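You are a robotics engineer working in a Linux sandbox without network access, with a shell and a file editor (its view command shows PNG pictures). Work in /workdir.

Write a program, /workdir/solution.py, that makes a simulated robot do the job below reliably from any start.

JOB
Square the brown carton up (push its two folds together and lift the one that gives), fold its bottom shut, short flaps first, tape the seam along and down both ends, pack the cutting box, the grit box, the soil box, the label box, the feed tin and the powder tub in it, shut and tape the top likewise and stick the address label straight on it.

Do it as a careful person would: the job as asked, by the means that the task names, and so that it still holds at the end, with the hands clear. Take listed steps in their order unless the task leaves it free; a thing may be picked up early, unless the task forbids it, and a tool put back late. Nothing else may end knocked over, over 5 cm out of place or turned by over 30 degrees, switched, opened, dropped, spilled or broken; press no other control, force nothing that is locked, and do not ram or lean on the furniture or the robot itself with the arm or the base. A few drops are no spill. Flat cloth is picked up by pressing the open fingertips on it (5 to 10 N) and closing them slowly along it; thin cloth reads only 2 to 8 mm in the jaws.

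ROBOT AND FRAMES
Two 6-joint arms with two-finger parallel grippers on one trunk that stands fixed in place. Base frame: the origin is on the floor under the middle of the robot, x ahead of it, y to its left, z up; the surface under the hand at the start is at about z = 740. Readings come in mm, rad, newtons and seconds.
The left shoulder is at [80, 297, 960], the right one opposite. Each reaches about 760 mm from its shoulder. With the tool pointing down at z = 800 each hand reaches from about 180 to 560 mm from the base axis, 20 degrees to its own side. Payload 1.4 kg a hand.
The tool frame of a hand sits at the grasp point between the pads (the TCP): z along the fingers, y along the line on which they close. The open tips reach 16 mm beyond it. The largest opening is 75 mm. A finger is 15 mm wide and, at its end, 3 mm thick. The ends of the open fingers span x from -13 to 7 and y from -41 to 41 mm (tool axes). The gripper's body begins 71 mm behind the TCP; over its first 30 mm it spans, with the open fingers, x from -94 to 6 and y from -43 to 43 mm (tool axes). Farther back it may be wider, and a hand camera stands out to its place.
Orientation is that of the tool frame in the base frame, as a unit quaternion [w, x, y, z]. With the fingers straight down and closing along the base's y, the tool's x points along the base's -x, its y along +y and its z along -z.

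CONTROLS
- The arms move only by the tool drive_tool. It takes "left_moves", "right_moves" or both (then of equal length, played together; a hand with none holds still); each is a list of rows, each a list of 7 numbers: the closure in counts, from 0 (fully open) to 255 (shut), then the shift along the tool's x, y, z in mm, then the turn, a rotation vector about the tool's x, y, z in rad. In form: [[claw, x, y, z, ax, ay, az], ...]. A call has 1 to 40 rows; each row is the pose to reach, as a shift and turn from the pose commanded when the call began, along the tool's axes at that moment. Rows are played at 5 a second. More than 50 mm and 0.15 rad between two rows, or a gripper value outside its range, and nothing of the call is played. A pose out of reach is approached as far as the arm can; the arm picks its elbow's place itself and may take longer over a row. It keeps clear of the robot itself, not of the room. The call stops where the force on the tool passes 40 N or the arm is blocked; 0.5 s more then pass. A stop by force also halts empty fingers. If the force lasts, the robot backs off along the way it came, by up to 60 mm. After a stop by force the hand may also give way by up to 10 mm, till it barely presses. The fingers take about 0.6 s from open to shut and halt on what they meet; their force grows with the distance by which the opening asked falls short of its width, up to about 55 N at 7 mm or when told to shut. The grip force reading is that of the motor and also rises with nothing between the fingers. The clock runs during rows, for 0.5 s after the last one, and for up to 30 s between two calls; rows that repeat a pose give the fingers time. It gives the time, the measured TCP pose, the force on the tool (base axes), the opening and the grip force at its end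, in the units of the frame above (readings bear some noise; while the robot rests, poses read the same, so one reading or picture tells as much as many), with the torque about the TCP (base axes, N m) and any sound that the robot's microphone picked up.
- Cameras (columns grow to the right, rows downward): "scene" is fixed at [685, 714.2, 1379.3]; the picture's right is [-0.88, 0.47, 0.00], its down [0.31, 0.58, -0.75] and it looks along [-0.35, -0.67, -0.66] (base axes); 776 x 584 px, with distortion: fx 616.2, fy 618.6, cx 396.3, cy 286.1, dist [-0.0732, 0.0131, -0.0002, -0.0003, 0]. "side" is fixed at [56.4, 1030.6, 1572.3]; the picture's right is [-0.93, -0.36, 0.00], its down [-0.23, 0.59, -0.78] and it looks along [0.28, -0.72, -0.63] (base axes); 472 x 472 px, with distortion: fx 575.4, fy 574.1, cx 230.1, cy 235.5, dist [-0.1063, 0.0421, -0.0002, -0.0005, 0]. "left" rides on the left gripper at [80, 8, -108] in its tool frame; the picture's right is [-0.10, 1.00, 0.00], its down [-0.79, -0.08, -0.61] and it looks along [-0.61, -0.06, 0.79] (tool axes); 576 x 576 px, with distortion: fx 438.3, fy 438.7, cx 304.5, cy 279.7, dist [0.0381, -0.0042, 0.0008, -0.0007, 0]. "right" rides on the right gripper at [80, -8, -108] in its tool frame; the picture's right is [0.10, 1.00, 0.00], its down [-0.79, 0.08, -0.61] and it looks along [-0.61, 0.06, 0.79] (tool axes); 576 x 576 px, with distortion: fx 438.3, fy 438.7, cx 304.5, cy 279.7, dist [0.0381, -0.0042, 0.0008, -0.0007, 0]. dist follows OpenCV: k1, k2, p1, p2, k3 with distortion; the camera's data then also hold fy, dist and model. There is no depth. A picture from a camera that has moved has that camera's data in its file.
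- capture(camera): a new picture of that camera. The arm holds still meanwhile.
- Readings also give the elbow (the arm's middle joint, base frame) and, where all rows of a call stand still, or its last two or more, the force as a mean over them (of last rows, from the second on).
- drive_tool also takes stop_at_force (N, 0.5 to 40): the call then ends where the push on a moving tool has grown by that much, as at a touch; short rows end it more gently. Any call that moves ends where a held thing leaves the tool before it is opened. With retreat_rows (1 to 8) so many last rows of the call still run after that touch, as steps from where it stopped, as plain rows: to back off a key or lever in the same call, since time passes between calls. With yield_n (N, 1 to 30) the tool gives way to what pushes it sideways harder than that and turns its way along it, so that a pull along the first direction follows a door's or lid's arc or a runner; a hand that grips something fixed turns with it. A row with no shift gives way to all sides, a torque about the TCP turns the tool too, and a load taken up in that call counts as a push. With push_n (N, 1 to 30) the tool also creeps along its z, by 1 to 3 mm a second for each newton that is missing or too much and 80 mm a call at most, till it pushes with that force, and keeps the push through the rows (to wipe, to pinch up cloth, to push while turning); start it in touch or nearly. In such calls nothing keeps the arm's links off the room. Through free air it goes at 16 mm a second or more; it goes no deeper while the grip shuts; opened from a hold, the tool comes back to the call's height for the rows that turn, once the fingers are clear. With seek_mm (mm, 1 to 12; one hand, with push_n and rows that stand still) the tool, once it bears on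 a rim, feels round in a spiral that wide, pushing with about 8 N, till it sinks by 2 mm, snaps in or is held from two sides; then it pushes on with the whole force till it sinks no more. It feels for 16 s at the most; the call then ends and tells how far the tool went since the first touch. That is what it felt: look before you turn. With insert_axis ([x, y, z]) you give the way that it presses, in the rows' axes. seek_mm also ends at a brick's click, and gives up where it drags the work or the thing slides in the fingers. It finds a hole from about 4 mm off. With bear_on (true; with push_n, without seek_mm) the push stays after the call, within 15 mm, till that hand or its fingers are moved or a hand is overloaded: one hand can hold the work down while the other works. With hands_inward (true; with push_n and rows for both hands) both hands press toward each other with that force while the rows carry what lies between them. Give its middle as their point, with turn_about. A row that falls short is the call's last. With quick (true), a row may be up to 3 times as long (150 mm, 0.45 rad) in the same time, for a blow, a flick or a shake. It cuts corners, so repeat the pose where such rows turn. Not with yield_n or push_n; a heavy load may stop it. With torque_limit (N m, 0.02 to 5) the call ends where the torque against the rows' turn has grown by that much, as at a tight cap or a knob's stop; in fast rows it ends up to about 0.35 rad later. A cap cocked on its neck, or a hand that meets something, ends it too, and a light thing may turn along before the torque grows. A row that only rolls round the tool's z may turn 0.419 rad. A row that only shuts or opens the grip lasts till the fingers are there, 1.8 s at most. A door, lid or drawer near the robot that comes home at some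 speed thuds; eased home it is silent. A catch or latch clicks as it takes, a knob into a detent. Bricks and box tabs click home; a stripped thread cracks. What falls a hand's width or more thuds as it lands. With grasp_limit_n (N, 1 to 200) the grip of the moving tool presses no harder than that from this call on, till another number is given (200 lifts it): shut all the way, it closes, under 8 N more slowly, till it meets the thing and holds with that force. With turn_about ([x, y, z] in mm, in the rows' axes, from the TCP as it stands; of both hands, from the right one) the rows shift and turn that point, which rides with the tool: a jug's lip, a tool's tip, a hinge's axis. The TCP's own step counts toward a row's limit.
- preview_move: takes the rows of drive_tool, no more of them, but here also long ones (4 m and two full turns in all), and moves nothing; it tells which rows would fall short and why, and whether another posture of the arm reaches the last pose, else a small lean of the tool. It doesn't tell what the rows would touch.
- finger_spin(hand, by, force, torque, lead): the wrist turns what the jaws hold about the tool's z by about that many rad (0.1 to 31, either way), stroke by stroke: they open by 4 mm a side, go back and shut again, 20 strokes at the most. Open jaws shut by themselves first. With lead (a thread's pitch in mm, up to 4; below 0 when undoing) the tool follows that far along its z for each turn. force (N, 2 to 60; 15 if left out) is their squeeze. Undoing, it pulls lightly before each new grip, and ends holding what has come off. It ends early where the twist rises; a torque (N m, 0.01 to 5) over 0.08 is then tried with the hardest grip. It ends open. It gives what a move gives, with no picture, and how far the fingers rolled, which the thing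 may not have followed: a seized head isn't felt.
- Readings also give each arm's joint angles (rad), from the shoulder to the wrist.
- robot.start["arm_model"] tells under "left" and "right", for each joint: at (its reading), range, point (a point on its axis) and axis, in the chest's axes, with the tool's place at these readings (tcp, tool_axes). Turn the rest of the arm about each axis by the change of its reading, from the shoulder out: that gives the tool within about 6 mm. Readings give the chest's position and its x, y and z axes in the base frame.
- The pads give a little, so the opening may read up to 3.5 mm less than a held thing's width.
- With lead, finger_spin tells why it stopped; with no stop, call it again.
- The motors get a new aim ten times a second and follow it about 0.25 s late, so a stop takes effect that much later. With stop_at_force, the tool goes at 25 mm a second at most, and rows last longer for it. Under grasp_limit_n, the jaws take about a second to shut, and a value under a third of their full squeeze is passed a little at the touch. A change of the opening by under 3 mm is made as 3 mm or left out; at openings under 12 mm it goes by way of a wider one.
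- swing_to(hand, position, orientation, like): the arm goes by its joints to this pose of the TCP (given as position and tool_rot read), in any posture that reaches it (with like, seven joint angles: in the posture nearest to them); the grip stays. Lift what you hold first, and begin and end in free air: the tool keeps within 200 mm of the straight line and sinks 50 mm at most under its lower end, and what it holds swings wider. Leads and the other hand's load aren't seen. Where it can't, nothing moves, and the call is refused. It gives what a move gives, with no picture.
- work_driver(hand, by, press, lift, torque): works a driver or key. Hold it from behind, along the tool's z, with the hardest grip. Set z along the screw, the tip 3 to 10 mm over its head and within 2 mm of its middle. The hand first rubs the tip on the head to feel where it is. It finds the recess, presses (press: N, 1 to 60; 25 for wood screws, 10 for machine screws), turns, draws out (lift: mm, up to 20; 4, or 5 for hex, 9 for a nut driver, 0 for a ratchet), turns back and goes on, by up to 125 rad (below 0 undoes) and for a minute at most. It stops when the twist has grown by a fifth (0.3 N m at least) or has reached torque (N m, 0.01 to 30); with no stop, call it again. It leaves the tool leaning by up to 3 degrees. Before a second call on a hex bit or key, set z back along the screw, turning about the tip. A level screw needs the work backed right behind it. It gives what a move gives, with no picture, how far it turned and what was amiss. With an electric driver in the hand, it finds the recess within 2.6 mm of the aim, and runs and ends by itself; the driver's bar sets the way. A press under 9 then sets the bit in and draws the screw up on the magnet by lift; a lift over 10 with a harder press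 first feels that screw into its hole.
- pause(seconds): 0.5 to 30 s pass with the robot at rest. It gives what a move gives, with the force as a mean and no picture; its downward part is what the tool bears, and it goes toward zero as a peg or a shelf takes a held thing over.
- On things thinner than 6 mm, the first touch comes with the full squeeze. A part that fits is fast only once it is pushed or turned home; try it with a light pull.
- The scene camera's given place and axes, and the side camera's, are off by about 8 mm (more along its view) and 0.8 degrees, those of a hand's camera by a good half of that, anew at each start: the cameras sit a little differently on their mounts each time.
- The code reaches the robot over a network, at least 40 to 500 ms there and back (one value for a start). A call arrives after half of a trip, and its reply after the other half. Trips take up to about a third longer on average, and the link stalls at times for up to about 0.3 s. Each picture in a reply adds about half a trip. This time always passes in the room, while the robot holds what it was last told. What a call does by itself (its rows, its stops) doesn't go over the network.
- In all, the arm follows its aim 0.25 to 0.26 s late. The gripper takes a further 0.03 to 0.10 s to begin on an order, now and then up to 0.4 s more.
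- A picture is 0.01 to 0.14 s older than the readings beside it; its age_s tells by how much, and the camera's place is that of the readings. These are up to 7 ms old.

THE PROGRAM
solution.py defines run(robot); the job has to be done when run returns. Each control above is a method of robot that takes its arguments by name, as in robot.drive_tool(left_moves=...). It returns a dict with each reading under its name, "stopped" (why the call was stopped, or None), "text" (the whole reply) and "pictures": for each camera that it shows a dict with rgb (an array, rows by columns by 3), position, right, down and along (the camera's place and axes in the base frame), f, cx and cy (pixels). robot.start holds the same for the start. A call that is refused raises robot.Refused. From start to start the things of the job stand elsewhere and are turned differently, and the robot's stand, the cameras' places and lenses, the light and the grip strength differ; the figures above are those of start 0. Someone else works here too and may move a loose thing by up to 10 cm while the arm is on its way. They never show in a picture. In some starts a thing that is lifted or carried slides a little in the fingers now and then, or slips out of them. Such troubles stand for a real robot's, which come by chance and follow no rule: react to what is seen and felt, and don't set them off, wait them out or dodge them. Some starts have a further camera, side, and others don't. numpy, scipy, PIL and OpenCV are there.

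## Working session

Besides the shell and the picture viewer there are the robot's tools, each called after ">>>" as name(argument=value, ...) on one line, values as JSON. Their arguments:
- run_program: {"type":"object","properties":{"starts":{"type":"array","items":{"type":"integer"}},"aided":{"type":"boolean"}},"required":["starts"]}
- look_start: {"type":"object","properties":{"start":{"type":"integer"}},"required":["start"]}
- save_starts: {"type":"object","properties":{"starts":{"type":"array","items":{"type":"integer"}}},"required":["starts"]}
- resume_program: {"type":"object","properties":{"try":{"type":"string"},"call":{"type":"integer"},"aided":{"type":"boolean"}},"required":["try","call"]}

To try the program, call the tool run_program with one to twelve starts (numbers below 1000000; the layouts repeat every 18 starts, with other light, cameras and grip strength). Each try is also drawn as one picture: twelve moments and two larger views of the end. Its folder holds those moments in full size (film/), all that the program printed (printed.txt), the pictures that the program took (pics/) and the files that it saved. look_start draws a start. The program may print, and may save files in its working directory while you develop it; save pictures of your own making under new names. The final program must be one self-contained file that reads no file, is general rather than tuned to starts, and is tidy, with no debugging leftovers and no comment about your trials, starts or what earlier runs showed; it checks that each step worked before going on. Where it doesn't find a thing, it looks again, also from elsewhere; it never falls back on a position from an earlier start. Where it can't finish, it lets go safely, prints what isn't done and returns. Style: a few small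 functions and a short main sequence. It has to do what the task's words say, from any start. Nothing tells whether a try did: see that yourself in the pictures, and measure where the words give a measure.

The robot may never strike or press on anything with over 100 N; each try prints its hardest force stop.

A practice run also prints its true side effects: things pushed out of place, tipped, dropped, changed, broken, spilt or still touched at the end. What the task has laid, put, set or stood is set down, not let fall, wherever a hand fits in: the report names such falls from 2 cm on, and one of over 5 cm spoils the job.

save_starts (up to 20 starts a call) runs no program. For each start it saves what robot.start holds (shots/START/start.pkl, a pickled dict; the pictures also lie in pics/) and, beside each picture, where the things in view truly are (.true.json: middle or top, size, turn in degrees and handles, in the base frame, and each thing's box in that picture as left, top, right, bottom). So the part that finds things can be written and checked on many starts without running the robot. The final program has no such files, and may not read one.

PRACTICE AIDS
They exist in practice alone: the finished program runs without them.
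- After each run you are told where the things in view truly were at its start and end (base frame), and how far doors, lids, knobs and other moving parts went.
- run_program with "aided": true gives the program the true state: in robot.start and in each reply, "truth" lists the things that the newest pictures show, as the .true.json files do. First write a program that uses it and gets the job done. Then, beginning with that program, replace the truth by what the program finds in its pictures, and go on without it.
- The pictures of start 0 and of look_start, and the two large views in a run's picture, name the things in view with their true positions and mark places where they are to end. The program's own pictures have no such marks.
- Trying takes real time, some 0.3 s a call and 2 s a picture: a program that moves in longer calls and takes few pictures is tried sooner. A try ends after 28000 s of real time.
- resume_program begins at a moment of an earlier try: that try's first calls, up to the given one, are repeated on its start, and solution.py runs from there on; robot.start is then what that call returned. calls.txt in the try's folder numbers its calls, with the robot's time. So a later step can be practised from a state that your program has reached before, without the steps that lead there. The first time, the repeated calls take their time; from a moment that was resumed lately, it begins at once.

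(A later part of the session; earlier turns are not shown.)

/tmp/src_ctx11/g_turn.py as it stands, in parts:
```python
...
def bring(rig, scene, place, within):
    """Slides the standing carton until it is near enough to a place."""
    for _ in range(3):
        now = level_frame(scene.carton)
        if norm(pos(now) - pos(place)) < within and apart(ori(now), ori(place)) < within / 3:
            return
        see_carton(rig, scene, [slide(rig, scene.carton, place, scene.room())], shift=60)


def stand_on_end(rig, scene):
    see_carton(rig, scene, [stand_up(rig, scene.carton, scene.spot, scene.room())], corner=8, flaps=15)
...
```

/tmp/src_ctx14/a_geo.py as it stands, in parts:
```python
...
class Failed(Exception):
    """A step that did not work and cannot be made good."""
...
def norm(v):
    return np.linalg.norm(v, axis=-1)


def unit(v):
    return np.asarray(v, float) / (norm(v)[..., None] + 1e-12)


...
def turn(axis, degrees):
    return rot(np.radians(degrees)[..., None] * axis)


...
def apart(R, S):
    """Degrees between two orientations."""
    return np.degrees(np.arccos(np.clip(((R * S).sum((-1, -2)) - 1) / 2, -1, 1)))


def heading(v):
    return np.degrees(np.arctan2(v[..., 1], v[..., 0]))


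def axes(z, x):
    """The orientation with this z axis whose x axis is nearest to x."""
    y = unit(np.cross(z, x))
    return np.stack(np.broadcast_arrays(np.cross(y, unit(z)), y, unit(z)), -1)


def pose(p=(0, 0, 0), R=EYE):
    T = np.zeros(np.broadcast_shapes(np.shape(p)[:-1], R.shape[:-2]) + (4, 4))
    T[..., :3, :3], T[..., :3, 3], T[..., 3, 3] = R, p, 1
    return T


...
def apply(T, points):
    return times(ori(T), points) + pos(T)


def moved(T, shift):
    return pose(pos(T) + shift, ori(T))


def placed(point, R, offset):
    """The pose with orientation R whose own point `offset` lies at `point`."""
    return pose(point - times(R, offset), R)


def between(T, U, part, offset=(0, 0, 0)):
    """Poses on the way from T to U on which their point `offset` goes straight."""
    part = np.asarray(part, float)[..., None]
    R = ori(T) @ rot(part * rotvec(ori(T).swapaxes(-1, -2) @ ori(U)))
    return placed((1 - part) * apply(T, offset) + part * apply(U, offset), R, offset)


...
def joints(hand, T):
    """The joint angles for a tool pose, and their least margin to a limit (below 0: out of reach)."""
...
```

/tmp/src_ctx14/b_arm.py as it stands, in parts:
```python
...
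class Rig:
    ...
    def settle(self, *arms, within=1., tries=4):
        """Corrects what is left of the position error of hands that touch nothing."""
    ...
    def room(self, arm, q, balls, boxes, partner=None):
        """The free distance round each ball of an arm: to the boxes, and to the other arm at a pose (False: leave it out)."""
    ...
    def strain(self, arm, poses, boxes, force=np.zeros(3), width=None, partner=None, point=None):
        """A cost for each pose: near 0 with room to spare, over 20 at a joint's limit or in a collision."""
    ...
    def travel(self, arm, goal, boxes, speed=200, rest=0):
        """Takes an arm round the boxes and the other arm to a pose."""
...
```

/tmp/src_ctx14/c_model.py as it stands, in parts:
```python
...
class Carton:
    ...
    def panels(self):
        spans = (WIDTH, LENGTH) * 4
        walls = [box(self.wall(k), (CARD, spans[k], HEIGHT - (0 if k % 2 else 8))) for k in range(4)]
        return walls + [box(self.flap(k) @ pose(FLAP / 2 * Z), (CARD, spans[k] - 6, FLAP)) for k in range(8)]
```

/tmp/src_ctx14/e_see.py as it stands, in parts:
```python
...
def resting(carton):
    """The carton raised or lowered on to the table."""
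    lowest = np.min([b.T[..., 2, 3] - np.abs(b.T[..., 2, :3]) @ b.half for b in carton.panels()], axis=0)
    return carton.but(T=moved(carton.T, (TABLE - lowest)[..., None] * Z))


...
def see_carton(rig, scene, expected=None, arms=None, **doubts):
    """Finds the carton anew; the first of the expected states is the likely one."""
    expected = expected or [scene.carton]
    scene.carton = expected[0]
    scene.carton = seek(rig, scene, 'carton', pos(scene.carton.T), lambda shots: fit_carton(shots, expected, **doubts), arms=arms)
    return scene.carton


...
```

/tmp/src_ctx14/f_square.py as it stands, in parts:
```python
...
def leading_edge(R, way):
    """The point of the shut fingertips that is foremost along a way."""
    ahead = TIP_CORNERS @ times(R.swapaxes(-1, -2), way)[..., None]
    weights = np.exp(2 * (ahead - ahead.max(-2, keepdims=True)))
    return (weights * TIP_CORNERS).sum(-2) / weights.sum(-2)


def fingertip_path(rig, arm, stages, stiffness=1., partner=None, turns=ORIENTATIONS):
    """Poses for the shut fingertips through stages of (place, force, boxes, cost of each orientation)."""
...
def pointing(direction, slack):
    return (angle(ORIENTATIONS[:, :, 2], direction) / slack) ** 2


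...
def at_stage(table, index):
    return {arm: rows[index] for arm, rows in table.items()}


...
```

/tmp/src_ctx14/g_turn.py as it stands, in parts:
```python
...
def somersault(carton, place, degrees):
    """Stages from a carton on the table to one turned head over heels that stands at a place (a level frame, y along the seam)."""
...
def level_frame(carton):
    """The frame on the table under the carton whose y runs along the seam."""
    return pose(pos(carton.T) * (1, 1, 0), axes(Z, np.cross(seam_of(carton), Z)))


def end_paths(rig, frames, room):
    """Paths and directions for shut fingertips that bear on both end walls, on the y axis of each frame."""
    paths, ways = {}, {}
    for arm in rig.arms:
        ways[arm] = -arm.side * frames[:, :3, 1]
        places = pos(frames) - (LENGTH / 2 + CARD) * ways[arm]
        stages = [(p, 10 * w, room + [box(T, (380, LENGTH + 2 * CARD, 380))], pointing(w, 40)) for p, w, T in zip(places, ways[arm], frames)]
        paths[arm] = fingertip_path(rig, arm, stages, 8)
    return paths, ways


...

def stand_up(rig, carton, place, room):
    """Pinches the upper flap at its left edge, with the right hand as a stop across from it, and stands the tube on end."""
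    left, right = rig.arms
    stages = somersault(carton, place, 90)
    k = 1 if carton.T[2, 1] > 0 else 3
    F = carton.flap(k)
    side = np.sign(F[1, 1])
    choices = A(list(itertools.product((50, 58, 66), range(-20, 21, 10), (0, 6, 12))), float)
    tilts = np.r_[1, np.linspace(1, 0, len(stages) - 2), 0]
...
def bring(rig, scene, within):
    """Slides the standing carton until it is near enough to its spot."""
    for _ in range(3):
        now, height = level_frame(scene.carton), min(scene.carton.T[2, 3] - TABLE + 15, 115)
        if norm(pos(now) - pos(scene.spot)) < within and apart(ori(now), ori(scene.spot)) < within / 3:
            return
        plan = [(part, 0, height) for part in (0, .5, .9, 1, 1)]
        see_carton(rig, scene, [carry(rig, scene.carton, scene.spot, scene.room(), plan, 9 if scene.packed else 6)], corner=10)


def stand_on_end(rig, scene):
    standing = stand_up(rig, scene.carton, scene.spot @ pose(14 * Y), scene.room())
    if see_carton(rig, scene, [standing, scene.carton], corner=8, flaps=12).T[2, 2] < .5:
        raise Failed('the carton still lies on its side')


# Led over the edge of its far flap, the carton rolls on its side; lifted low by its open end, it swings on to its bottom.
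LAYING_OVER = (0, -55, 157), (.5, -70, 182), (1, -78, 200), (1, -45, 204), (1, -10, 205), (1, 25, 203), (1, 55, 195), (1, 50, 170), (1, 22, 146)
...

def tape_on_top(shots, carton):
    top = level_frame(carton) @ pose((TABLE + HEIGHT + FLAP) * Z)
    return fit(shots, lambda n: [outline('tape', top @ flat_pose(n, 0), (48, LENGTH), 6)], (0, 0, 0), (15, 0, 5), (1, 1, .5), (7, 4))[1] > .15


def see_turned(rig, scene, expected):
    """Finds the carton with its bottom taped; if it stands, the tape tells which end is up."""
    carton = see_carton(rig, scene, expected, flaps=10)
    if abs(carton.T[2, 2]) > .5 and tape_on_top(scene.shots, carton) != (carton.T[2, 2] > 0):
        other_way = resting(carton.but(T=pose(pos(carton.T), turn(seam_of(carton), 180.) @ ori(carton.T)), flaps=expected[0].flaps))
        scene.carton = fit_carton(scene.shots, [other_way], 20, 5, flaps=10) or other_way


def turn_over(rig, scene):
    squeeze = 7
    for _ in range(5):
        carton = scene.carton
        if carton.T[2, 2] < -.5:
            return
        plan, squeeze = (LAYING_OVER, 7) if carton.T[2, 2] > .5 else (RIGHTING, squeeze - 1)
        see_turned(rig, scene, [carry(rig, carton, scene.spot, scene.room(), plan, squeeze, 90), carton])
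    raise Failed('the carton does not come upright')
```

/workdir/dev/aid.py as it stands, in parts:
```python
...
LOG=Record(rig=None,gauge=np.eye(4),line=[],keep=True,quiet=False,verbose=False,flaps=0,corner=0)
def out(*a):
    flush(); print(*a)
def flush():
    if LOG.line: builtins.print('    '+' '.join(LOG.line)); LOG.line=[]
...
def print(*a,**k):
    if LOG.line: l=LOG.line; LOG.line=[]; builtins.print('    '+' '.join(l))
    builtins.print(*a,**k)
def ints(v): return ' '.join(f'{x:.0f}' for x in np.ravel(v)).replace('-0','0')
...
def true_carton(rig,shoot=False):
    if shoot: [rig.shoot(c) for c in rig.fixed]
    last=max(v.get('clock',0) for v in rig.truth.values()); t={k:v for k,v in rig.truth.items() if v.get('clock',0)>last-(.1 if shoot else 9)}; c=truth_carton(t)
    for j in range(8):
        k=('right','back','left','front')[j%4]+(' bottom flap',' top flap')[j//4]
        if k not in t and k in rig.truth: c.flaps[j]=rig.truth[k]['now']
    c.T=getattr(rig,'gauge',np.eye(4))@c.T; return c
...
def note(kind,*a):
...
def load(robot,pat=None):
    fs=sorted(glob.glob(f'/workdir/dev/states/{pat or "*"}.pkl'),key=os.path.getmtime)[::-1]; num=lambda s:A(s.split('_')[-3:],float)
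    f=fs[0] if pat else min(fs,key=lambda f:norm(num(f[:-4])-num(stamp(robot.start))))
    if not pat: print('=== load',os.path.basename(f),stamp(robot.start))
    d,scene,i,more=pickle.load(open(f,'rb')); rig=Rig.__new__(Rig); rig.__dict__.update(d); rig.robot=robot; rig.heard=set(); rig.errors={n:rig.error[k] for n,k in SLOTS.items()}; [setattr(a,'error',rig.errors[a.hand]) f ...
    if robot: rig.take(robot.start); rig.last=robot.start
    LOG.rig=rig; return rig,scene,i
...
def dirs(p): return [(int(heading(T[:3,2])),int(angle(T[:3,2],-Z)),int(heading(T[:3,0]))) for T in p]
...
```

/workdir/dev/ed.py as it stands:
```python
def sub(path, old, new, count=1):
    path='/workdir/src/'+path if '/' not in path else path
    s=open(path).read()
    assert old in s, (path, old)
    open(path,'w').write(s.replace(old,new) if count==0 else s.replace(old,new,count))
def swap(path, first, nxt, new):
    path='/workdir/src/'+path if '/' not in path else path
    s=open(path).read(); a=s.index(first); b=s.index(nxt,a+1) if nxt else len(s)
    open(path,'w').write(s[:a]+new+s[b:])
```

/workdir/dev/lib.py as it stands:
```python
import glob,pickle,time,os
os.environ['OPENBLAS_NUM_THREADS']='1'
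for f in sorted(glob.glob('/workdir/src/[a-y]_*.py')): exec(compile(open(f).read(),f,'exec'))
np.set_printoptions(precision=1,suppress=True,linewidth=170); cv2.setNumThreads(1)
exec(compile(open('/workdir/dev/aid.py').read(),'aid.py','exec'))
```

```bash
cd /workdir; cat > dev/t20.py <<'E'
from lib import *
rig,scene,i=load(None,'04-2274_5_238*'); left,right=rig.arms; room=scene.room()
print(ints(pos(scene.spot)),heading(scene.spot[:3,1]))
leans=np.arange(-40,41,10.)
for x,y,h in [(412,-60,138),(412,-60,125),(412,-60,115),(412,-60,105),(430,-60,125),(390,-60,125),(390,-60,110),(412,-30,120),(412,-90,130)]:
    F=pose((x,y,0),turn(Z,h-90.))
    for sense in (1,-1):
      best=None
      for r0 in np.arange(0,360,15.):
        cs=[];ls=[]
        for a,z in [(0,121),(0,150),(22,170),(45,180),(90,160),(135,150),(160,120),(180,95),(180,66)]:
            C=F@pose((0,0,TABLE+z),turn(Y,sense*float(a)))
            R=ori(C)@turn(Y,r0)@axes(-Y,X)@turn(Y,leans)
            P=placed(apply(C,123.5*Y),R,TIP)
            c=rig.strain(left,P,room,-10*F[:3,1],40,False,TIP)+(leans/30)**2
            cs.append(c.min()); ls.append(leans[c.argmin()])
        if best is None or sum(cs)<sum(best[1]): best=(r0,cs,ls)
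      print(x,y,h,sense,'r0',best[0],ints(best[1]),'|',ints(best[2]))
E
cd dev; python3 t20.py
```

```text
422 -60 0 137.99999999993236
412 -60 138 1 r0 330.0 82 75 85 8 0 0 1 2 2 | -40 -30 -40 40 20 20 30 40 40
412 -60 138 -1 r0 195.0 65 65 5 1 0 0 33 62 70 | -40 -40 40 20 20 20 40 30 30
412 -60 125 1 r0 345.0 81 66 62 1 0 0 1 2 26 | -30 -30 40 30 20 20 30 40 40
412 -60 125 -1 r0 165.0 1 1 0 0 0 4 93 96 96 | 30 30 20 10 20 40 40 -40 -40
412 -60 115 1 r0 330.0 96 96 64 6 0 0 0 0 4 | -20 -20 -30 40 20 10 20 20 40
412 -60 115 -1 r0 225.0 68 67 59 5 0 0 0 2 30 | -30 -30 -40 30 10 10 20 40 40
412 -60 105 1 r0 45.0 1 0 0 0 0 56 78 7 59 | 30 20 10 10 10 20 -40 -40 -40
412 -60 105 -1 r0 225.0 5 5 5 2 0 0 0 2 4 | -30 -30 -40 20 10 10 20 40 40
430 -60 125 1 r0 345.0 70 59 62 1 0 0 1 1 27 | -30 -30 40 30 20 20 20 30 40
430 -60 125 -1 r0 225.0 80 80 13 6 0 0 1 2 27 | -30 -30 -40 40 20 20 20 40 40
390 -60 125 1 r0 345.0 88 79 62 1 0 0 1 2 23 | -40 -30 40 30 20 20 30 40 40
390 -60 125 -1 r0 165.0 2 1 0 0 0 5 95 88 88 | 40 30 20 10 20 40 40 -40 -40
390 -60 110 1 r0 345.0 67 63 90 1 0 0 0 1 33 | -20 -20 40 30 10 10 20 20 20
390 -60 110 -1 r0 255.0 93 93 69 4 0 0 0 0 1 | -40 -40 -30 -40 20 10 20 20 30
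412 -30 120 1 r0 330.0 92 92 60 9 1 0 0 0 4 | -20 -20 -30 40 20 20 20 20 40
412 -30 120 -1 r0 225.0 75 69 64 60 0 0 1 2 38 | -40 -30 -40 30 20 20 30 40 40
412 -90 130 1 r0 345.0 63 60 61 1 0 0 1 2 2 | -40 -40 30 30 20 20 30 40 40
412 -90 130 -1 r0 165.0 2 2 0 0 0 4 66 73 83 | 40 40 20 10 20 40 40 -40 -40
```

```bash
cd /workdir; cat > dev/t20.py <<'E'
from lib import *
rig,scene,i=load(None,'04-2274_5_238*'); left,right=rig.arms; room=scene.room()
left.point=TIP
for x,y,h in [(412,-60,125),(412,-60,105),(430,-120,120),(430,0,100)]:
  F=pose((x,y,0),turn(Z,h-90.))
  for z in (66,120,170):
    for dn in (0,20):
      C=F@pose((0,0,TABLE+z)); R=ori(C)@turn(X,float(dn))@axes(-Y,-Z)
      R=R@turn(Z,np.arange(-120,121,30.))
      P=placed(apply(C,123.5*Y),R,TIP); q,m=joints('left',P)
      print(x,y,h,z,dn,ints(np.degrees(q[4])),'|',ints(rig.strain(left,P,room,-10*F[:3,1],40,False,TIP)))
E
cd dev; python3 t20.py
```

```text
412 -60 125 66 0 -32 66 158 -134 -23 0 | 193 189 190 198 212 229 240 242 236
412 -60 125 66 20 -34 30 161 -80 -19 7 | 83 70 62 60 61 68 83 104 122
412 -60 125 120 0 -32 46 165 -121 -23 0 | 175 162 153 151 159 177 200 216 222
412 -60 125 120 20 -34 9 161 -59 -19 7 | 57 1 0 0 0 0 5 61 77
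412 -60 125 170 0 -32 22 168 -100 -23 0 | 138 118 101 91 91 103 129 160 181
412 -60 125 170 20 -34 -7 157 -39 -19 7 | 0 0 0 0 0 0 0 0 66
412 -60 105 66 0 -13 58 144 -113 -62 0 | 106 100 99 104 117 137 158 169 166
412 -60 105 66 20 -18 30 145 -51 -52 28 | 46 4 1 1 23 21 0 58 123
412 -60 105 120 0 -13 42 149 -102 -62 0 | 93 84 80 81 88 103 125 143 147
412 -60 105 120 20 -18 16 144 -36 -52 28 | 0 0 0 0 0 0 0 56 123
412 -60 105 170 0 -13 27 151 -88 -62 0 | 75 66 62 60 62 70 85 104 115
412 -60 105 170 20 -18 5 140 -22 -52 28 | 0 0 0 0 0 0 0 56 123
430 -120 120 66 0 -36 59 147 -116 -24 0 | 128 124 123 126 133 143 153 158 157
430 -120 120 66 20 -38 33 148 -69 -21 8 | 57 3 1 1 3 10 58 65 73
430 -120 120 120 0 -36 42 153 -105 -24 0 | 112 103 97 96 99 108 121 133 139
430 -120 120 120 20 -38 18 147 -54 -21 8 | 0 0 0 0 0 0 0 3 68
430 -120 120 170 0 -36 26 155 -90 -24 0 | 88 78 71 67 67 73 84 98 109
430 -120 120 170 20 -38 6 144 -39 -21 8 | 0 0 0 0 0 0 0 0 68
430 0 100 66 0 0 58 136 -104 -80 0 | 83 77 76 80 89 105 123 134 134
430 0 100 66 20 -4 30 133 -18 -66 53 | 25 5 0 1 3 1 4 117 267
430 0 100 120 0 0 43 141 -94 -80 0 | 73 67 64 65 70 81 97 112 117
430 0 100 120 20 -4 20 131 -5 -66 53 | 0 0 0 0 0 0 3 117 267
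430 0 100 170 0 0 30 143 -83 -80 0 | 62 56 4 3 5 60 70 84 92
430 0 100 170 20 -4 12 127 7 -66 53 | 0 0 0 0 0 0 3 117 267
```

```bash
cd /workdir; cat > /tmp/e.py <<'E'
import sys; sys.path.insert(0,'/workdir/dev')
from ed import *
swap('g_turn.py','def end_paths','def stand_up','''def end_path(rig, arm, frames, room):
    """Poses for shut fingertips that bear on their end wall, on the y axis of each frame."""
    ways = -arm.side * frames[:, :3, 1]
    return fingertip_path(rig, arm, [(pos(T) - (LENGTH / 2 + CARD) * way, 10 * way, room + [box(T, (380, LENGTH + 2 * CARD, 380))], pointing(way, 40))
                                     for T, way in zip(frames, ways)], 8)


def carry(rig, paths, frames, boxes, squeeze):
    """Squeezes the carton between both hands along the y axes of the frames and takes it along their paths."""
    ways = {arm: -arm.side * frames[:, :3, 1] for arm in paths}
    forces = {arm: squeeze * way for arm, way in ways.items()}
    for arm, path in paths.items():
        rig.travel(arm, moved(path[0], -22 * ways[arm][0]), boxes)
    rig.move({arm: moved(path[0], -7 * ways[arm][0]) for arm, path in paths.items()}, speed=50)
    rig.settle(*rig.arms, within=1.5, tries=2)
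    rig.move(at_stage(paths, [0, 0]), {arm: [0 * Z, f[0]] for arm, f in forces.items()}, speed=30, rest=2)
    lead = dict.fromkeys(paths, 0)
    for i, frame in list(enumerate(frames))[1:]:
        rig.move({arm: moved(path[i], lead[arm]) for arm, path in paths.items()}, at_stage(forces, i), speed=50)
        if sum(arm.ahead @ ways[arm][i] for arm in paths) > 25:
            break
        misses, seam = A([arm.ahead + lead[arm] for arm in paths]), frame[:3, 1]
        misses -= np.outer((misses - misses.mean(0)) @ seam, seam)
        lead = {arm: lead[arm] - .6 * miss for arm, miss in zip(paths, misses)}
    rig.move({arm: [moved(arm.aim, -4 * ways[arm][-1]), moved(arm.aim, 25 * (Z - ways[arm][-1]))] for arm in paths}, dict.fromkeys(paths, 0 * Z), speed=60)


def slide(rig, carton, place, room, squeeze):
    """Slides the standing carton to a place between the shut fingertips of both hands."""
    start = level_frame(carton)
    frames = moved(between(start, place, (0, .5, .9, 1, 1)), min(carton.T[2, 3] + 15, TABLE + 115) * Z)
    for arm in rig.arms:
        arm.width, arm.point = 0, TIP
    carry(rig, {arm: end_path(rig, arm, frames, room) for arm in rig.arms}, frames, room + carton.panels(), squeeze)
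    return carton.but(T=place @ inv(start) @ carton.T)


def quarter_turn(rig, carton, place, room):
    """Lifts the carton between the hands and turns it about the right's shut fingertips with the left's spread ones."""
    left, right = rig.arms
    stages = somersault(carton, place, 90)
    frames = A([moved(level_frame(c), apply(c.T, -8 * Z) - pos(level_frame(c))) for c in stages])
    left.width, right.width, left.point, right.point = 56, 0, TIP, TIP
    choices, end = A(list(itertools.product(range(0, 360, 10), range(-45, 46, 5))), float), np.sign(carton.T[1, 0]) * X
    R = turn(X, choices[:, 0]) @ axes(-end, Z) @ turn(Y, choices[:, 1])
    paths = A([c.T @ placed((LENGTH / 2 + CARD) * end - 8 * Z, R, leading_edge(R, -end)) for c in stages])
    costs = np.max([rig.strain(left, path, room + c.panels(), -10 * T[:3, 1], partner=False) for path, c, T in zip(paths, stages, frames)], axis=0)
    best = (costs + (choices[:, 1] / 25) ** 2).argmin()
    note('cost', 'quarter', costs[best], choices[best])  # DEV
    carry(rig, {left: paths[:, best], right: end_path(rig, right, frames, room)}, frames, room + carton.panels(), 9)
    return resting(stages[-1])


''')
swap('g_turn.py','        now, height = level_frame','def stand_on_end','''        now = level_frame(scene.carton)
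        if norm(pos(now) - pos(scene.spot)) < within and apart(ori(now), ori(scene.spot)) < within / 3:
            return
        see_carton(rig, scene, [slide(rig, scene.carton, scene.spot, scene.room(), 9 if scene.packed else 6)], corner=10)


''')
swap('g_turn.py','# Led over','def tape_on_top','')
swap('g_turn.py','def turn_over',None,'''def turn_over(rig, scene):
    for _ in range(5):
        if scene.carton.T[2, 2] < -.5:
            return
        see_turned(rig, scene, [quarter_turn(rig, scene.carton, scene.spot, scene.room()), scene.carton])
    raise Failed('the carton does not come upright')
''')
E
python3 /tmp/e.py; cat > dev/exp.py <<'E'
from lib import *
import lib
def run(robot):
    rig,scene,i=load(robot); LOG.quiet=True; _move=Rig.move; n=[0]
    def state(s,forces):
        t=true_carton(rig,True); L=scene.spot; R=ori(L).T@ori(t.T); p=ori(L).T@(pos(t.T)-pos(L)); sx=R[:,0]*np.sign(R[1,0])
        tips=[apply(inv(t.T),apply(a.T,leading_edge(ori(a.T),unit(forces[a])))) for a in rig.arms]
        out(f'{np.degrees(np.arctan2(R[0,2],R[2,2])):.0f}@{p[0]:.0f},{p[1]:.0f},{p[2]-TABLE:.0f} yaw{57*sx[0]:.0f} tilt{57*sx[2]:.0f}',*[f'| {ints(q)} e{ints(ori(L).T@a.ahead)} F{ints(ori(L).T@a.felt)}' for a,q in zip(rig.arms,tips)],ints(t.flaps[4:]))
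    def move(s,paths,forces=None,**k):
        r=_move(s,paths,forces,**k)
        if len(paths)==2 and forces and k.get('speed') in (30,50): state(s,{a:np.reshape(f,(-1,3))[-1] for a,f in forces.items()})
        return r
    Rig.move=move
    for _ in range(2):
        carton=scene.carton
        if carton.T[2,2]<-.5: break
        see_turned(rig, scene, [quarter_turn(rig, carton, scene.spot, scene.room()), carton]); flush()
E
cat > dev/t20.py <<'E'
from lib import *
for pat in ('04-2274_5_238*','05-1048_5_278*','06-665_5_240*'):
    rig,scene,i=load(None,pat); LOG.verbose=True; c=scene.carton
    import lib
    lib.carry=lambda rig,paths,*a: print({a.hand:dirs(p[[0,3,-1]]) for a,p in paths.items()})
    for _ in range(2): c=quarter_turn(rig,c,scene.spot,scene.room()); print(c.T[2,2])
E
cd dev; python3 t20.py
```

```text
    quarter:0(220 35) tip:6
{'left': [(-14, 63, 98), (-43, 55, 146), (-70, 68, -174)], 'right': [(87, 53, -138), (87, 53, -138), (87, 53, -138)]}
2.5470736630760276e-12
    quarter:2(300 40) tip:2
{'left': [(-19, 56, 107), (-54, 51, 155), (-78, 71, -176)], 'right': [(87, 53, -155), (87, 53, -155), (87, 53, -155)]}
-0.9999999999880931
    quarter:2(220 35) tip:3
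{'left': [(-15, 63, 97), (-44, 55, 146), (-70, 68, -174)], 'right': [(87, 53, -138), (87, 53, -138), (87, 53, -138)]}
2.547073663076235e-12
    quarter:4(300 40) tip:2
{'left': [(-19, 56, 107), (-54, 51, 155), (-78, 71, -176)], 'right': [(100, 46, 69), (100, 46, 69), (100, 46, 69)]}
-0.9999999999880912
    quarter:7(200 45) tip:8
{'left': [(-15, 48, 126), (-59, 50, 166), (-81, 76, -174)], 'right': [(95, 64, -154), (95, 64, -154), (95, 64, -154)]}
2.5470736630762024e-12
    quarter:37(290 45) tip:2
{'left': [(-19, 48, 123), (-60, 50, 164), (-81, 76, -174)], 'right': [(100, 46, -146), (100, 46, -146), (100, 46, -146)]}
-0.9999999999880929
```

```bash
cd /workdir; cat > dev/t20.py <<'E'
from lib import *
rig,scene,i=load(None,'06-665_5_240*'); left,right=rig.arms; room=scene.room(); print(ints(pos(scene.spot)),heading(scene.spot[:3,1]))
leans=np.arange(0,56,5.)
for x,y,h in [(*pos(scene.spot)[:2],heading(scene.spot[:3,1])),(412,-60,138),(372,-60,138),(372,-100,138),(372,-60,125),(372,-20,138),(372,-20,115),(390,-60,125),(390,-60,110)]:
    F=pose((x,y,0),turn(Z,h-90.)); line=''
    for zs in ([(0,127),(0,155),(22,178),(45,180),(68,158),(90,116),(90,88)],[(0,88),(0,116),(22,133),(45,134),(68,118),(90,90),(90,62)]):
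      best=None
      for r0 in np.arange(0,360,10.):
        cs=[];ls=[]
        for a,z in zs:
            C=F@pose((0,0,TABLE+z),turn(Y,float(a)))
            R=ori(C)@turn(Y,r0)@axes(-Y,X)@turn(Y,np.r_[leans,-leans])
            P=placed(apply(C,123.5*Y),R,TIP)
            c=rig.strain(left,P,[],-10*F[:3,1],56,False,TIP)+(np.r_[leans,-leans]/30)**2
            cs.append(c.min()); ls.append(np.r_[leans,-leans][c.argmin()])
        if best is None or sum(cs)<sum(best[1]): best=(r0,cs,ls)
      line+=f' r0 {best[0]:.0f}: {ints(best[1])} | {ints(best[2])}'
    print(ints([x,y,h]),line)
E
cd dev; python3 t20.py; python3 t15.py 0 2 | cut -c1-70 & cd /workdir/dev; python3 t15.py 1 2 | cut -c1-70; wait
```

```text
392 -10 0 141.99999999993113
392 -10 142  r0 70: 4 1 1 2 2 3 3 | 40 30 20 35 35 50 50 r0 80: 4 3 2 2 3 3 4 | 55 45 40 40 45 50 55
412 -60 138  r0 50: 1 0 0 0 0 1 1 | 35 20 10 10 15 30 35 r0 60: 2 1 0 0 1 2 2 | 40 30 20 20 25 35 40
372 -60 138  r0 60: 8 2 2 2 2 3 3 | 35 25 20 45 45 50 50 r0 80: 6 6 3 2 3 3 4 | 55 55 50 45 50 55 55
372 -100 138  r0 60: 7 2 2 2 2 3 3 | 35 25 20 45 45 50 50 r0 80: 6 6 3 2 3 4 6 | 55 55 50 45 50 55 55
372 -60 125  r0 60: 1 1 0 0 0 1 1 | 30 25 20 15 20 30 30 r0 70: 1 1 1 0 1 1 1 | 35 25 20 20 25 35 35
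372 -20 138  r0 80: 6 3 2 2 2 3 3 | 40 55 45 45 40 50 50 r0 80: 6 6 3 2 3 3 3 | 55 55 50 45 50 50 50
372 -20 115  r0 70: 1 1 0 0 0 0 0 | 30 25 15 10 15 20 20 r0 70: 1 1 0 0 0 0 1 | 35 30 20 15 15 20 20
390 -60 125  r0 60: 1 0 0 0 0 1 1 | 25 20 15 10 15 25 30 r0 60: 2 1 0 0 0 1 1 | 40 25 20 20 20 30 30
390 -60 110  r0 60: 0 0 0 0 0 0 0 | 20 15 10 5 10 15 15 r0 70: 1 0 0 0 0 0 1 | 25 20 15 10 15 20 20
    0 near 230 goal 389 -134 spot 402 -60 home:0 handy:1 (380 -500 25)
    2 near 197 goal 345 -170 spot 392 -60 home:0 handy:1 (360 -540 20)
    4 near 317 goal 427 -140 spot 422 -60 home:0 handy:1 (560 -500 40)
    6 near 180 goal 345 -130 spot 382 -30 home:0 handy:2 (340 -500 20)
    8 near 326 goal 430 -134 spot 422 -60 home:0 handy:2 (560 -480 45)
    10 near 270 goal 422 -182 spot 412 -60 home:0 handy:1 (480 -580 30
    12 near 258 goal 425 -130 spot 412 -60 home:0 handy:1 (460 -500 35
    14 near 294 goal 414 -157 spot 412 -60 home:0 handy:1 (500 -540 35
    16 near 280 goal 400 -140 spot 412 -60 home:0 handy:1 (460 -500 35
    0 near 230 goal 389 -134 spot 402 -60 home:0 handy:1 (380 -500 25)
    1 near 226 goal 366 -134 spot 412 -60 home:0 handy:2 (560 -440 45)
    3 near 253 goal 373 -136 spot 412 -60 home:0 handy:2 (460 -480 35)
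    5 near 294 goal 414 -138 spot 412 -60 home:0 handy:2 (560 -480 45)
    7 near 203 goal 412 -128 spot 412 -60 home:0 handy:2 (460 -480 35)
    9 near 299 goal 419 -130 spot 412 -60 home:0 handy:2 (520 -480 40)
    11 near 167 goal 345 -130 spot 392 -50 home:0 handy:1 (340 -500 20
    13 near 350 goal 435 -170 spot 442 -60 home:0 handy:1 (540 -560 35
    15 near 163 goal 345 -170 spot 392 -60 home:0 handy:1 (360 -540 20
    17 near 203 goal 415 -130 spot 412 -60 home:0 handy:3 (300 -480 15
```

```bash
cd /workdir; cat > /tmp/e.py <<'E'
import sys; sys.path.insert(0,'/workdir/dev')
from ed import *
swap('g_turn.py','    choices, end = A(list(itertools.product(range(0, 360, 10)','def stand_up','''    end, leans = np.sign(carton.T[1, 0]) * X, np.arange(10, 56, 5)
    R = turn(X, np.arange(0, 360, 10))[:, None] @ axes(-end, Z) @ turn(Y, leans)
    poses = A([c.T @ placed((LENGTH / 2 + CARD) * end - 8 * Z, R, leading_edge(R, -end)) for c in stages])
    costs = A([rig.strain(left, P.reshape(-1, 4, 4), room + c.panels(), -10 * T[:3, 1], partner=False) for P, c, T in zip(poses, stages, frames)])
    costs = costs.reshape(poses.shape[:3]) + (leans / 30) ** 2
    roll = costs.min(2).sum(0).argmin()
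    picks = np.round(ndimage.gaussian_filter1d(costs[:, roll].argmin(1) * 1., .6)).astype(int)
    note('cost', 'quarter', costs[np.arange(len(stages)), roll, picks].max(), leans[picks])  # DEV
    carry(rig, {left: poses[np.arange(len(stages)), roll, picks], right: end_path(rig, right, frames, room)}, frames, room + carton.panels(), 9)
    return resting(stages[-1])


''')
E
python3 /tmp/e.py;cat > dev/t20.py <<'E'
from lib import *
for pat in ('04-2274_5_238*','05-1048_5_278*','06-665_5_240*'):
    rig,scene,i=load(None,pat); LOG.verbose=True; c=scene.carton
    import lib
    lib.carry=lambda rig,paths,*a: print({a.hand:dirs(p[[0,3,-1]]) for a,p in paths.items()})
    for _ in range(2): c=quarter_turn(rig,c,scene.spot,scene.room())
E
cd dev; python3 t20.py; rm -f log*
```

```text
    quarter:1(35 25 15 15 25 30 35) tip:6
{'left': [(-14, 63, 98), (-41, 75, 157), (-70, 68, -174)], 'right': [(87, 53, -138), (87, 53, -138), (87, 53, -138)]}
    quarter:4(40 35 25 20 25 35 40) tip:2
{'left': [(-19, 56, 107), (-47, 70, 173), (-78, 71, -176)], 'right': [(87, 53, -155), (87, 53, -155), (87, 53, -155)]}
    quarter:3(35 25 15 20 30 35 35) tip:3
{'left': [(-15, 63, 97), (-42, 70, 152), (-70, 68, -174)], 'right': [(87, 53, -138), (87, 53, -138), (87, 53, -138)]}
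    quarter:6(40 35 25 35 35 40 40) tip:2
{'left': [(-19, 56, 107), (-52, 56, 158), (-78, 71, -176)], 'right': [(100, 46, 69), (100, 46, 69), (100, 46, 69)]}
    quarter:9(25 20 25 35 40 45 45) tip:8
{'left': [(-25, 66, 109), (-52, 58, 174), (-81, 76, -174)], 'right': [(95, 64, -154), (95, 64, -154), (95, 64, -154)]}
    quarter:37(50 45 40 40 40 40 40) tip:2
{'left': [(0, 54, 113), (-42, 50, 147), (-70, 65, -175)], 'right': [(100, 46, -146), (100, 46, -146), (100, 46, -146)]}
```

>>> resume_program(try="118_start4", call=238, aided=true)

```text
start 4: the program ran to its end; ended at 530 s after 65 calls; force stops 0; side effects: none; picture: runs/124_start4/film.png
truly, at the start (base frame, mm): brown carton middle [427.0, -56.0, 742.0], turned -83.0 degrees; cutting box middle [509.0, 241.0, 760.0], turned 22.0 degrees; brown carton inside top [383.0, -62.0, 828.0], turned -83.0 degrees; grit box middle [430.0, 145.0, 759.0], turned 157.0 degrees; soil box middle [635.0, 305.0, 760.0], turned -121.0 degrees; label box middle [516.0, 332.0, 752.0], turned -4.0 degrees; feed tin middle [683.0, 80.0, 759.0], turned 33.0 degrees; powder tub middle [594.0, 162.0, 760.0], turned 90.0 degrees; address label middle [814.0, -263.0, 815.0], turned -83.0 degrees; brown carton left bottom flap middle [333.0, -33.0, 749.0], turned to 0.0 degrees (shut 90.0, open 0.0); brown carton front bottom flap middle [334.0, -68.0, 742.0], turned to 0.0 degrees (shut 90.0, open 0.0); brown carton left wall middle [422.0, -21.0, 749.0], turned to 2.0 degrees (shut 90.0, open 0.0); brown carton back bottom flap middle [356.0, -237.0, 752.0], turned to 0.0 degrees (shut 90.0, open 0.0); brown carton right bottom flap middle [364.0, -271.0, 745.0], turned to -0.0 degrees (shut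 90.0, open 0.0); brown carton back wall middle [449.0, -225.0, 752.0], turned to 178.0 degrees (shut 90.0, open 0.0); brown carton left top flap middle [512.0, -10.0, 749.0], turned to 0.0 degrees (shut 90.0, open 0.0)
truly, at the end (base frame, mm): brown carton middle [438.0, -62.0, 915.0], turned -42.0 degrees; cutting box middle [509.0, 241.0, 760.0], turned 22.0 degrees; brown carton inside top [468.0, -28.0, 829.0], turned -42.0 degrees; grit box middle [403.0, 159.0, 759.0], turned -179.0 degrees; soil box middle [635.0, 305.0, 760.0], turned -121.0 degrees; label box middle [516.0, 332.0, 752.0], turned -4.0 degrees; feed tin middle [683.0, 80.0, 759.0], turned 33.0 degrees; powder tub middle [594.0, 162.0, 760.0], turned 90.0 degrees; address label middle [814.0, -263.0, 815.0], turned -83.0 degrees; brown carton front top flap middle [376.0, -132.0, 915.0], turned to 0.0 degrees (shut 90.0, open 0.0); brown carton left wall middle [344.0, 21.0, 829.0], turned to 92.1 degrees (shut 90.0, open 0.0); brown carton left bottom flap middle [407.0, 27.0, 827.0], turned to 91.6 degrees (shut 90.0, open 0.0); brown carton left top flap middle [285.0, -46.0, 829.0], turned to -0.0 degrees (shut 90.0, open 0.0); brown carton front bottom flap middle [471.0, -24.0, 872.0], turned to 90.2 degrees (shut 90.0, open 0.0); brown carton right top flap middle [467.0, -208.0, 829.0], turned to -0.0 degrees (shut 90.0, open 0.0); brown carton back top flap middle [371.0, -128.0, 743.0], turned to 1.0 degrees (shut 90.0, open 0.0)
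truly, parts that move: brown carton left bottom flap turns from 90 (shut) to 0 (open) degrees: 0 at the start, 0 to 93.6 on the way, 91.6 at the end; brown carton front bottom flap turns from 90 (shut) to 0 (open) degrees: 0 at the start, 0 to 90.3 on the way, 90.2 at the end; brown carton left wall turns from 90 (shut) to 0 (open) degrees: 2 at the start, 2 to 92.1 on the way, 92.1 at the end; brown carton back bottom flap turns from 90 (shut) to 0 (open) degrees: 0 at the start, 0 to 90.3 on the way, 90.2 at the end; brown carton right bottom flap turns from 90 (shut) to 0 (open) degrees: -0 at the start, -0 to 91.5 on the way, 89.9 at the end; brown carton back wall turns from 90 (shut) to 0 (open) degrees: 178 at the start, 87.9 to 178 on the way, 87.9 at the end; brown carton left top flap turns from 90 (shut) to 0 (open) degrees: 0 at the start, 0 to 0 on the way, -0 at the end; brown carton right wall turns from 90 (shut) to 0 (open) degrees: 92.1 at the start, 92.1 to 92.1 on the way, 92.1 at the end
```

```bash
cd /workdir; cat dev/log*.txt | cut -c1-330
```

```text
=== load 04-2274_5_238_450.80_299.5_503.1.pkl 450.80_298.2_502.7
    quarter:1(35 25 15 15 25 30 35) tip:6
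-0@3,-7,137 yaw-2 tilt-0 | -121 -6 -7 e0 -3 1 F0 12 1 | 121 -1 -10 e-2 3 -2 F-1 -8 -1 0 0 0 0
9@7,-4,154 yaw0 tilt-3 | -120 -13 6 e2 -1 -1 F-3 4 -2 | 122 -1 -10 e-3 3 -5 F-2 -6 -2 0 0 0 0
29@7,-3,174 yaw-1 tilt-4 | -120 -18 7 e3 0 -1 F-2 7 -2 | 122 -2 -8 e-1 4 -7 F2 -9 -2 0 0 0 0
52@1,-3,172 yaw-1 tilt-4 | -120 -20 7 e3 -1 2 F-2 7 -4 | 122 -3 -8 e-3 3 -8 F2 -11 -2 0 0 0 0
64@-1,-2,147 yaw-2 tilt-6 | -120 -26 5 e1 -1 1 F-1 11 -1 | 122 -4 -8 e-2 3 -5 F2 -11 0 0 0 0 0
84@-2,-1,102 yaw-2 tilt-6 | -120 -26 0 e0 -2 0 F-1 9 2 | 121 -5 -8 e-1 3 -4 F0 -8 0 0 0 0 0
90@4,-3,88 yaw2 tilt-0 | -122 1 -13 e4 -3 0 F-2 10 0 | 121 -5 -9 e-2 1 2 F0 -10 3 0 0 0 0
    c270(426 -58 h136 k92)
    quarter:3(35 30 20 20 25 35 40)
90@3,-3,89 yaw1 tilt-0 | -122 0 -1 e-1 -2 0 F1 11 0 | 120 6 -7 e-1 4 -5 F1 -10 -2 0 0 0 0
81@6,-2,108 yaw3 tilt-5 | -120 -20 -5 e0 -1 1 F-1 6 -2 | 120 6 -6 e-1 4 -6 F1 -11 0 0 0 0 0
73@5,-2,126 yaw2 tilt-6 | -120 -20 -2 e0 0 0 F-1 7 2 | 121 7 -6 e0 4 -5 F0 -9 -3 0 0 0 0
74@1,-2,125 yaw1 tilt-7 | -120 -21 2 e-1 0 0 F-1 8 3 | 121 7 -6 e0 4 -5 F0 -8 -1 0 0 0 0
78@0,-0,116 yaw-1 tilt-7 | -121 -14 5 e-1 0 -1 F-1 11 2 | 121 7 -7 e0 5 0 F-1 -6 2 0 0 0 0
90@6,-3,95 yaw-0 tilt-3 | -121 -11 0 e4 -3 5 F1 11 4 | 120 7 -7 e0 2 0 F-1 -7 1 0 0 0 0
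90@7,-9,88 yaw-1 tilt-0 | -126 8 -4 e3 -6 19 F-1 10 6 | 119 16 -5 e2 -5 8 F-1 -9 2 0 0 0 0
  c303 at 431 -60 h138 k92 f[90 90 92 90 0 1 0 0] | guess -9 0 -31 r90 | seen 3 1 0 r0 k1 q76/4
```

```bash
cd /workdir; ls runs/124_start4/pics | grep png | tr '\n' ' '; python3 - <<'E'
import cv2,glob,numpy as np
fs=sorted(glob.glob('/workdir/runs/124_start4/pics/*_side.png')); gs=sorted(glob.glob('/workdir/runs/124_start4/pics/*_scene.png'))
ims=[cv2.resize(cv2.imread(f)[100:380,80:360],None,fx=2,fy=2,interpolation=cv2.INTER_CUBIC) for f in (fs[-8],fs[-7],fs[-5])] if fs else []
im2=[cv2.resize(cv2.imread(f)[130:410,260:540],None,fx=2,fy=2,interpolation=cv2.INTER_CUBIC) for f in (gs[-8],gs[-7],gs[-5])]
cv2.imwrite('/workdir/pics/a.png',np.vstack([np.hstack(i) for i in (ims,im2) if i]))
E
```

```text
285_scene.png 286_side.png 288_scene.png 289_side.png 291_scene.png 292_side.png 294_scene.png 295_side.png 297_scene.png 298_side.png 300_scene.png 301_side.png 303_scene.png 304_side.png 307_left.png 309_right.png 310_scene.png 311_side.png 318_scene.png 319_side.png 321_scene.png 322_side.png 324_scene.png 325_side.png 327_scene.png 328_side.png 330_scene.png 331_side.png 333_scene.png 334_side.png 336_scene.png 337_side.png 340_left.png 342_right.png 343_scene.png 344_side.png 
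```

View /workdir/pics/a.png

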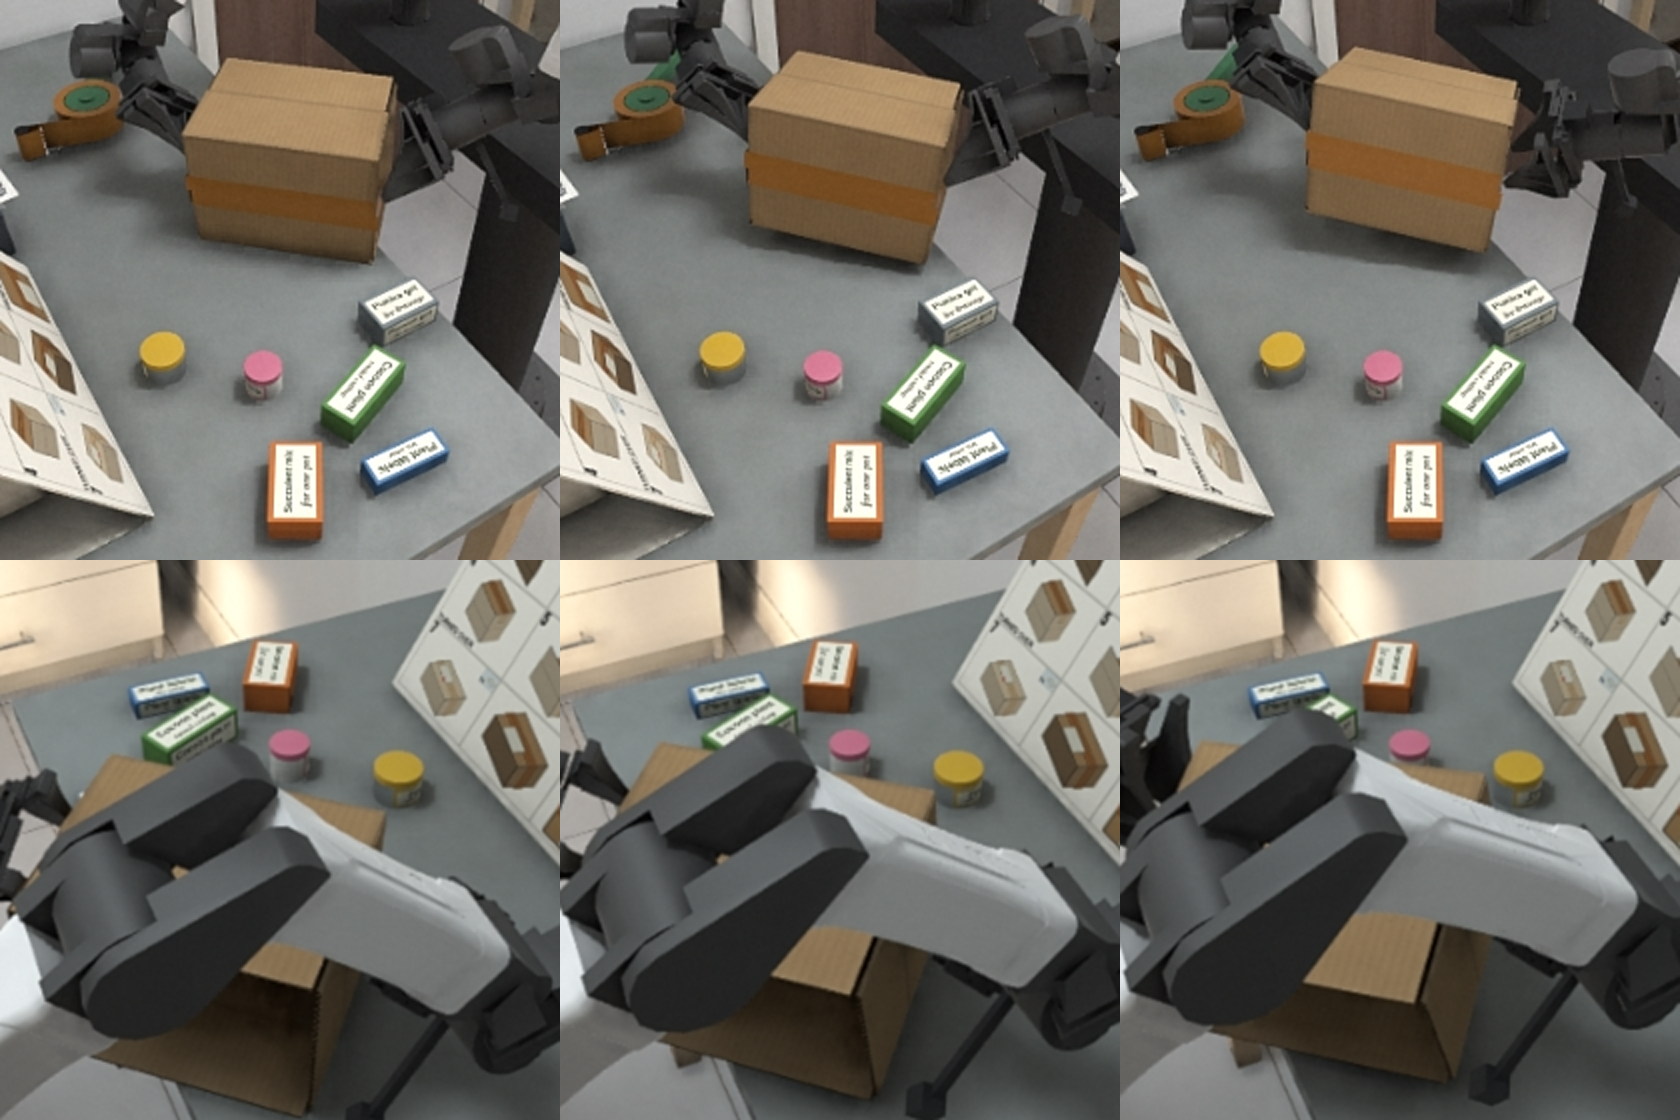

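```bash
cd /workdir; cat > dev/exp.py <<'E'
from lib import *
import lib
def run(robot):
    rig,scene,i=load(robot); LOG.quiet=True; _move=Rig.move; left,right=rig.arms; room=scene.room()
    def state(s,forces):
        t=true_carton(rig,True); L=scene.spot; R=ori(L).T@ori(t.T); p=ori(L).T@(pos(t.T)-pos(L)); sx=R[:,0]*np.sign(R[1,0])
        tips=[apply(inv(t.T),apply(a.T,leading_edge(ori(a.T),unit(forces[a])))) for a in rig.arms]
        out(f'{np.degrees(np.arctan2(R[0,2],R[2,2])):.0f}@{p[2]-TABLE:.0f} yaw{57*sx[0]:.0f} tilt{57*sx[2]:.0f}',*[f'| {ints(q)} e{ints(ori(L).T@a.ahead)} F{ints(ori(L).T@a.felt)}' for a,q in zip(rig.arms,tips)])
    def move(s,paths,forces=None,**k):
        r=_move(s,paths,forces,**k)
        if len(paths)==2 and forces and k.get('speed') in (30,50):
            n[0]+=1
            if n[0]<4: state(s,{a:np.reshape(f,(-1,3))[-1] for a,f in forces.items()})
        return r
    Rig.move=move
    for want in [(.35,.5),(0,.6),(-.35,.5),(-.35,0),(-.6,0)]:
        n=[0]; carton=scene.carton=true_carton(rig,True); F=level_frame(carton)
        frames=moved(F,(TABLE+A([140,165,165,138])[:,None])*Z); way=-F[:3,1]
        for a in rig.arms: a.width,a.point=0,TIP
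        w=way@ORIENTATIONS; like=((w[:,0]-want[0])/.06)**2+((np.abs(w[:,1])-want[1])/.15)**2+100*(w[:,2]<.3)
        p=fingertip_path(rig,left,[(pos(T)-123.5*way,10*way,room+[box(T,(380,247,380))],like) for T in frames],1000)
        paths={left:p,right:end_path(rig,right,frames,room)}
        out(want,*[ints(100*(-a.side*F[:3,1])@ori(paths[a][0]))+' ;' for a in rig.arms])
        carry(rig,paths,frames,room+carton.panels(),9)
E
rm -f dev/log*
```

```text
(no output)
```

>>> resume_program(try="118_start4", call=238, aided=true)

```text
start 4: the program ran to its end; ended at 542 s after 88 calls; force stops 0; side effects: none; picture: runs/125_start4/film.png
truly, at the start (base frame, mm): brown carton middle [427.0, -56.0, 742.0], turned -83.0 degrees; cutting box middle [509.0, 241.0, 760.0], turned 22.0 degrees; brown carton inside top [383.0, -62.0, 828.0], turned -83.0 degrees; grit box middle [430.0, 145.0, 759.0], turned 157.0 degrees; soil box middle [635.0, 305.0, 760.0], turned -121.0 degrees; label box middle [516.0, 332.0, 752.0], turned -4.0 degrees; feed tin middle [683.0, 80.0, 759.0], turned 33.0 degrees; powder tub middle [594.0, 162.0, 760.0], turned 90.0 degrees; address label middle [814.0, -263.0, 815.0], turned -83.0 degrees; brown carton left bottom flap middle [333.0, -33.0, 749.0], turned to 0.0 degrees (shut 90.0, open 0.0); brown carton front bottom flap middle [334.0, -68.0, 742.0], turned to 0.0 degrees (shut 90.0, open 0.0); brown carton left wall middle [422.0, -21.0, 749.0], turned to 2.0 degrees (shut 90.0, open 0.0); brown carton back bottom flap middle [356.0, -237.0, 752.0], turned to 0.0 degrees (shut 90.0, open 0.0); brown carton right bottom flap middle [364.0, -271.0, 745.0], turned to -0.0 degrees (shut 90.0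, open 0.0); brown carton back wall middle [449.0, -225.0, 752.0], turned to 178.0 degrees (shut 90.0, open 0.0); brown carton left top flap middle [512.0, -10.0, 749.0], turned to 0.0 degrees (shut 90.0, open 0.0)
truly, at the end (base frame, mm): brown carton middle [390.0, -110.0, 876.0], turned -45.0 degrees; cutting box middle [509.0, 241.0, 760.0], turned 22.0 degrees; brown carton inside top [451.0, -48.0, 921.0], turned -45.0 degrees; grit box middle [403.0, 159.0, 759.0], turned -179.0 degrees; soil box middle [635.0, 305.0, 760.0], turned -121.0 degrees; label box middle [516.0, 332.0, 752.0], turned -4.0 degrees; feed tin middle [683.0, 80.0, 759.0], turned 33.0 degrees; powder tub middle [594.0, 162.0, 760.0], turned 90.0 degrees; address label middle [814.0, -263.0, 815.0], turned -83.0 degrees; brown carton left wall middle [362.0, 39.0, 876.0], turned to 92.1 degrees (shut 90.0, open 0.0); brown carton right wall middle [536.0, -131.0, 876.0], turned to 92.1 degrees (shut 90.0, open 0.0); brown carton right bottom flap middle [504.0, -102.0, 922.0], turned to 91.0 degrees (shut 90.0, open 0.0); brown carton left bottom flap middle [394.0, 10.0, 921.0], turned to 93.0 degrees (shut 90.0, open 0.0); brown carton left top flap middle [362.0, 39.0, 787.0], turned to -0.0 degrees (shut 90.0, open 0.0); brown carton right top flap middle [536.0, -132.0, 787.0], turned to -0.0 degrees (shut 90.0, open 0.0); brown carton front bottom flap middle [421.0, -79.0, 927.0], turned to 90.2 degrees (shut 90.0, open 0.0)
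truly, parts that move: brown carton left bottom flap turns from 90 (shut) to 0 (open) degrees: 0 at the start, 0 to 93.6 on the way, 93 at the end; brown carton front bottom flap turns from 90 (shut) to 0 (open) degrees: 0 at the start, 0 to 90.3 on the way, 90.2 at the end; brown carton left wall turns from 90 (shut) to 0 (open) degrees: 2 at the start, 2 to 92.1 on the way, 92.1 at the end; brown carton back bottom flap turns from 90 (shut) to 0 (open) degrees: 0 at the start, 0 to 90.3 on the way, 90.3 at the end; brown carton right bottom flap turns from 90 (shut) to 0 (open) degrees: -0 at the start, -0 to 91.5 on the way, 91 at the end; brown carton back wall turns from 90 (shut) to 0 (open) degrees: 178 at the start, 87.9 to 178 on the way, 87.9 at the end; brown carton left top flap turns from 90 (shut) to 0 (open) degrees: 0 at the start, 0 to 0 on the way, -0 at the end; brown carton right wall turns from 90 (shut) to 0 (open) degrees: 92.1 at the start, 92.1 to 92.1 on the way, 92.1 at the end
```

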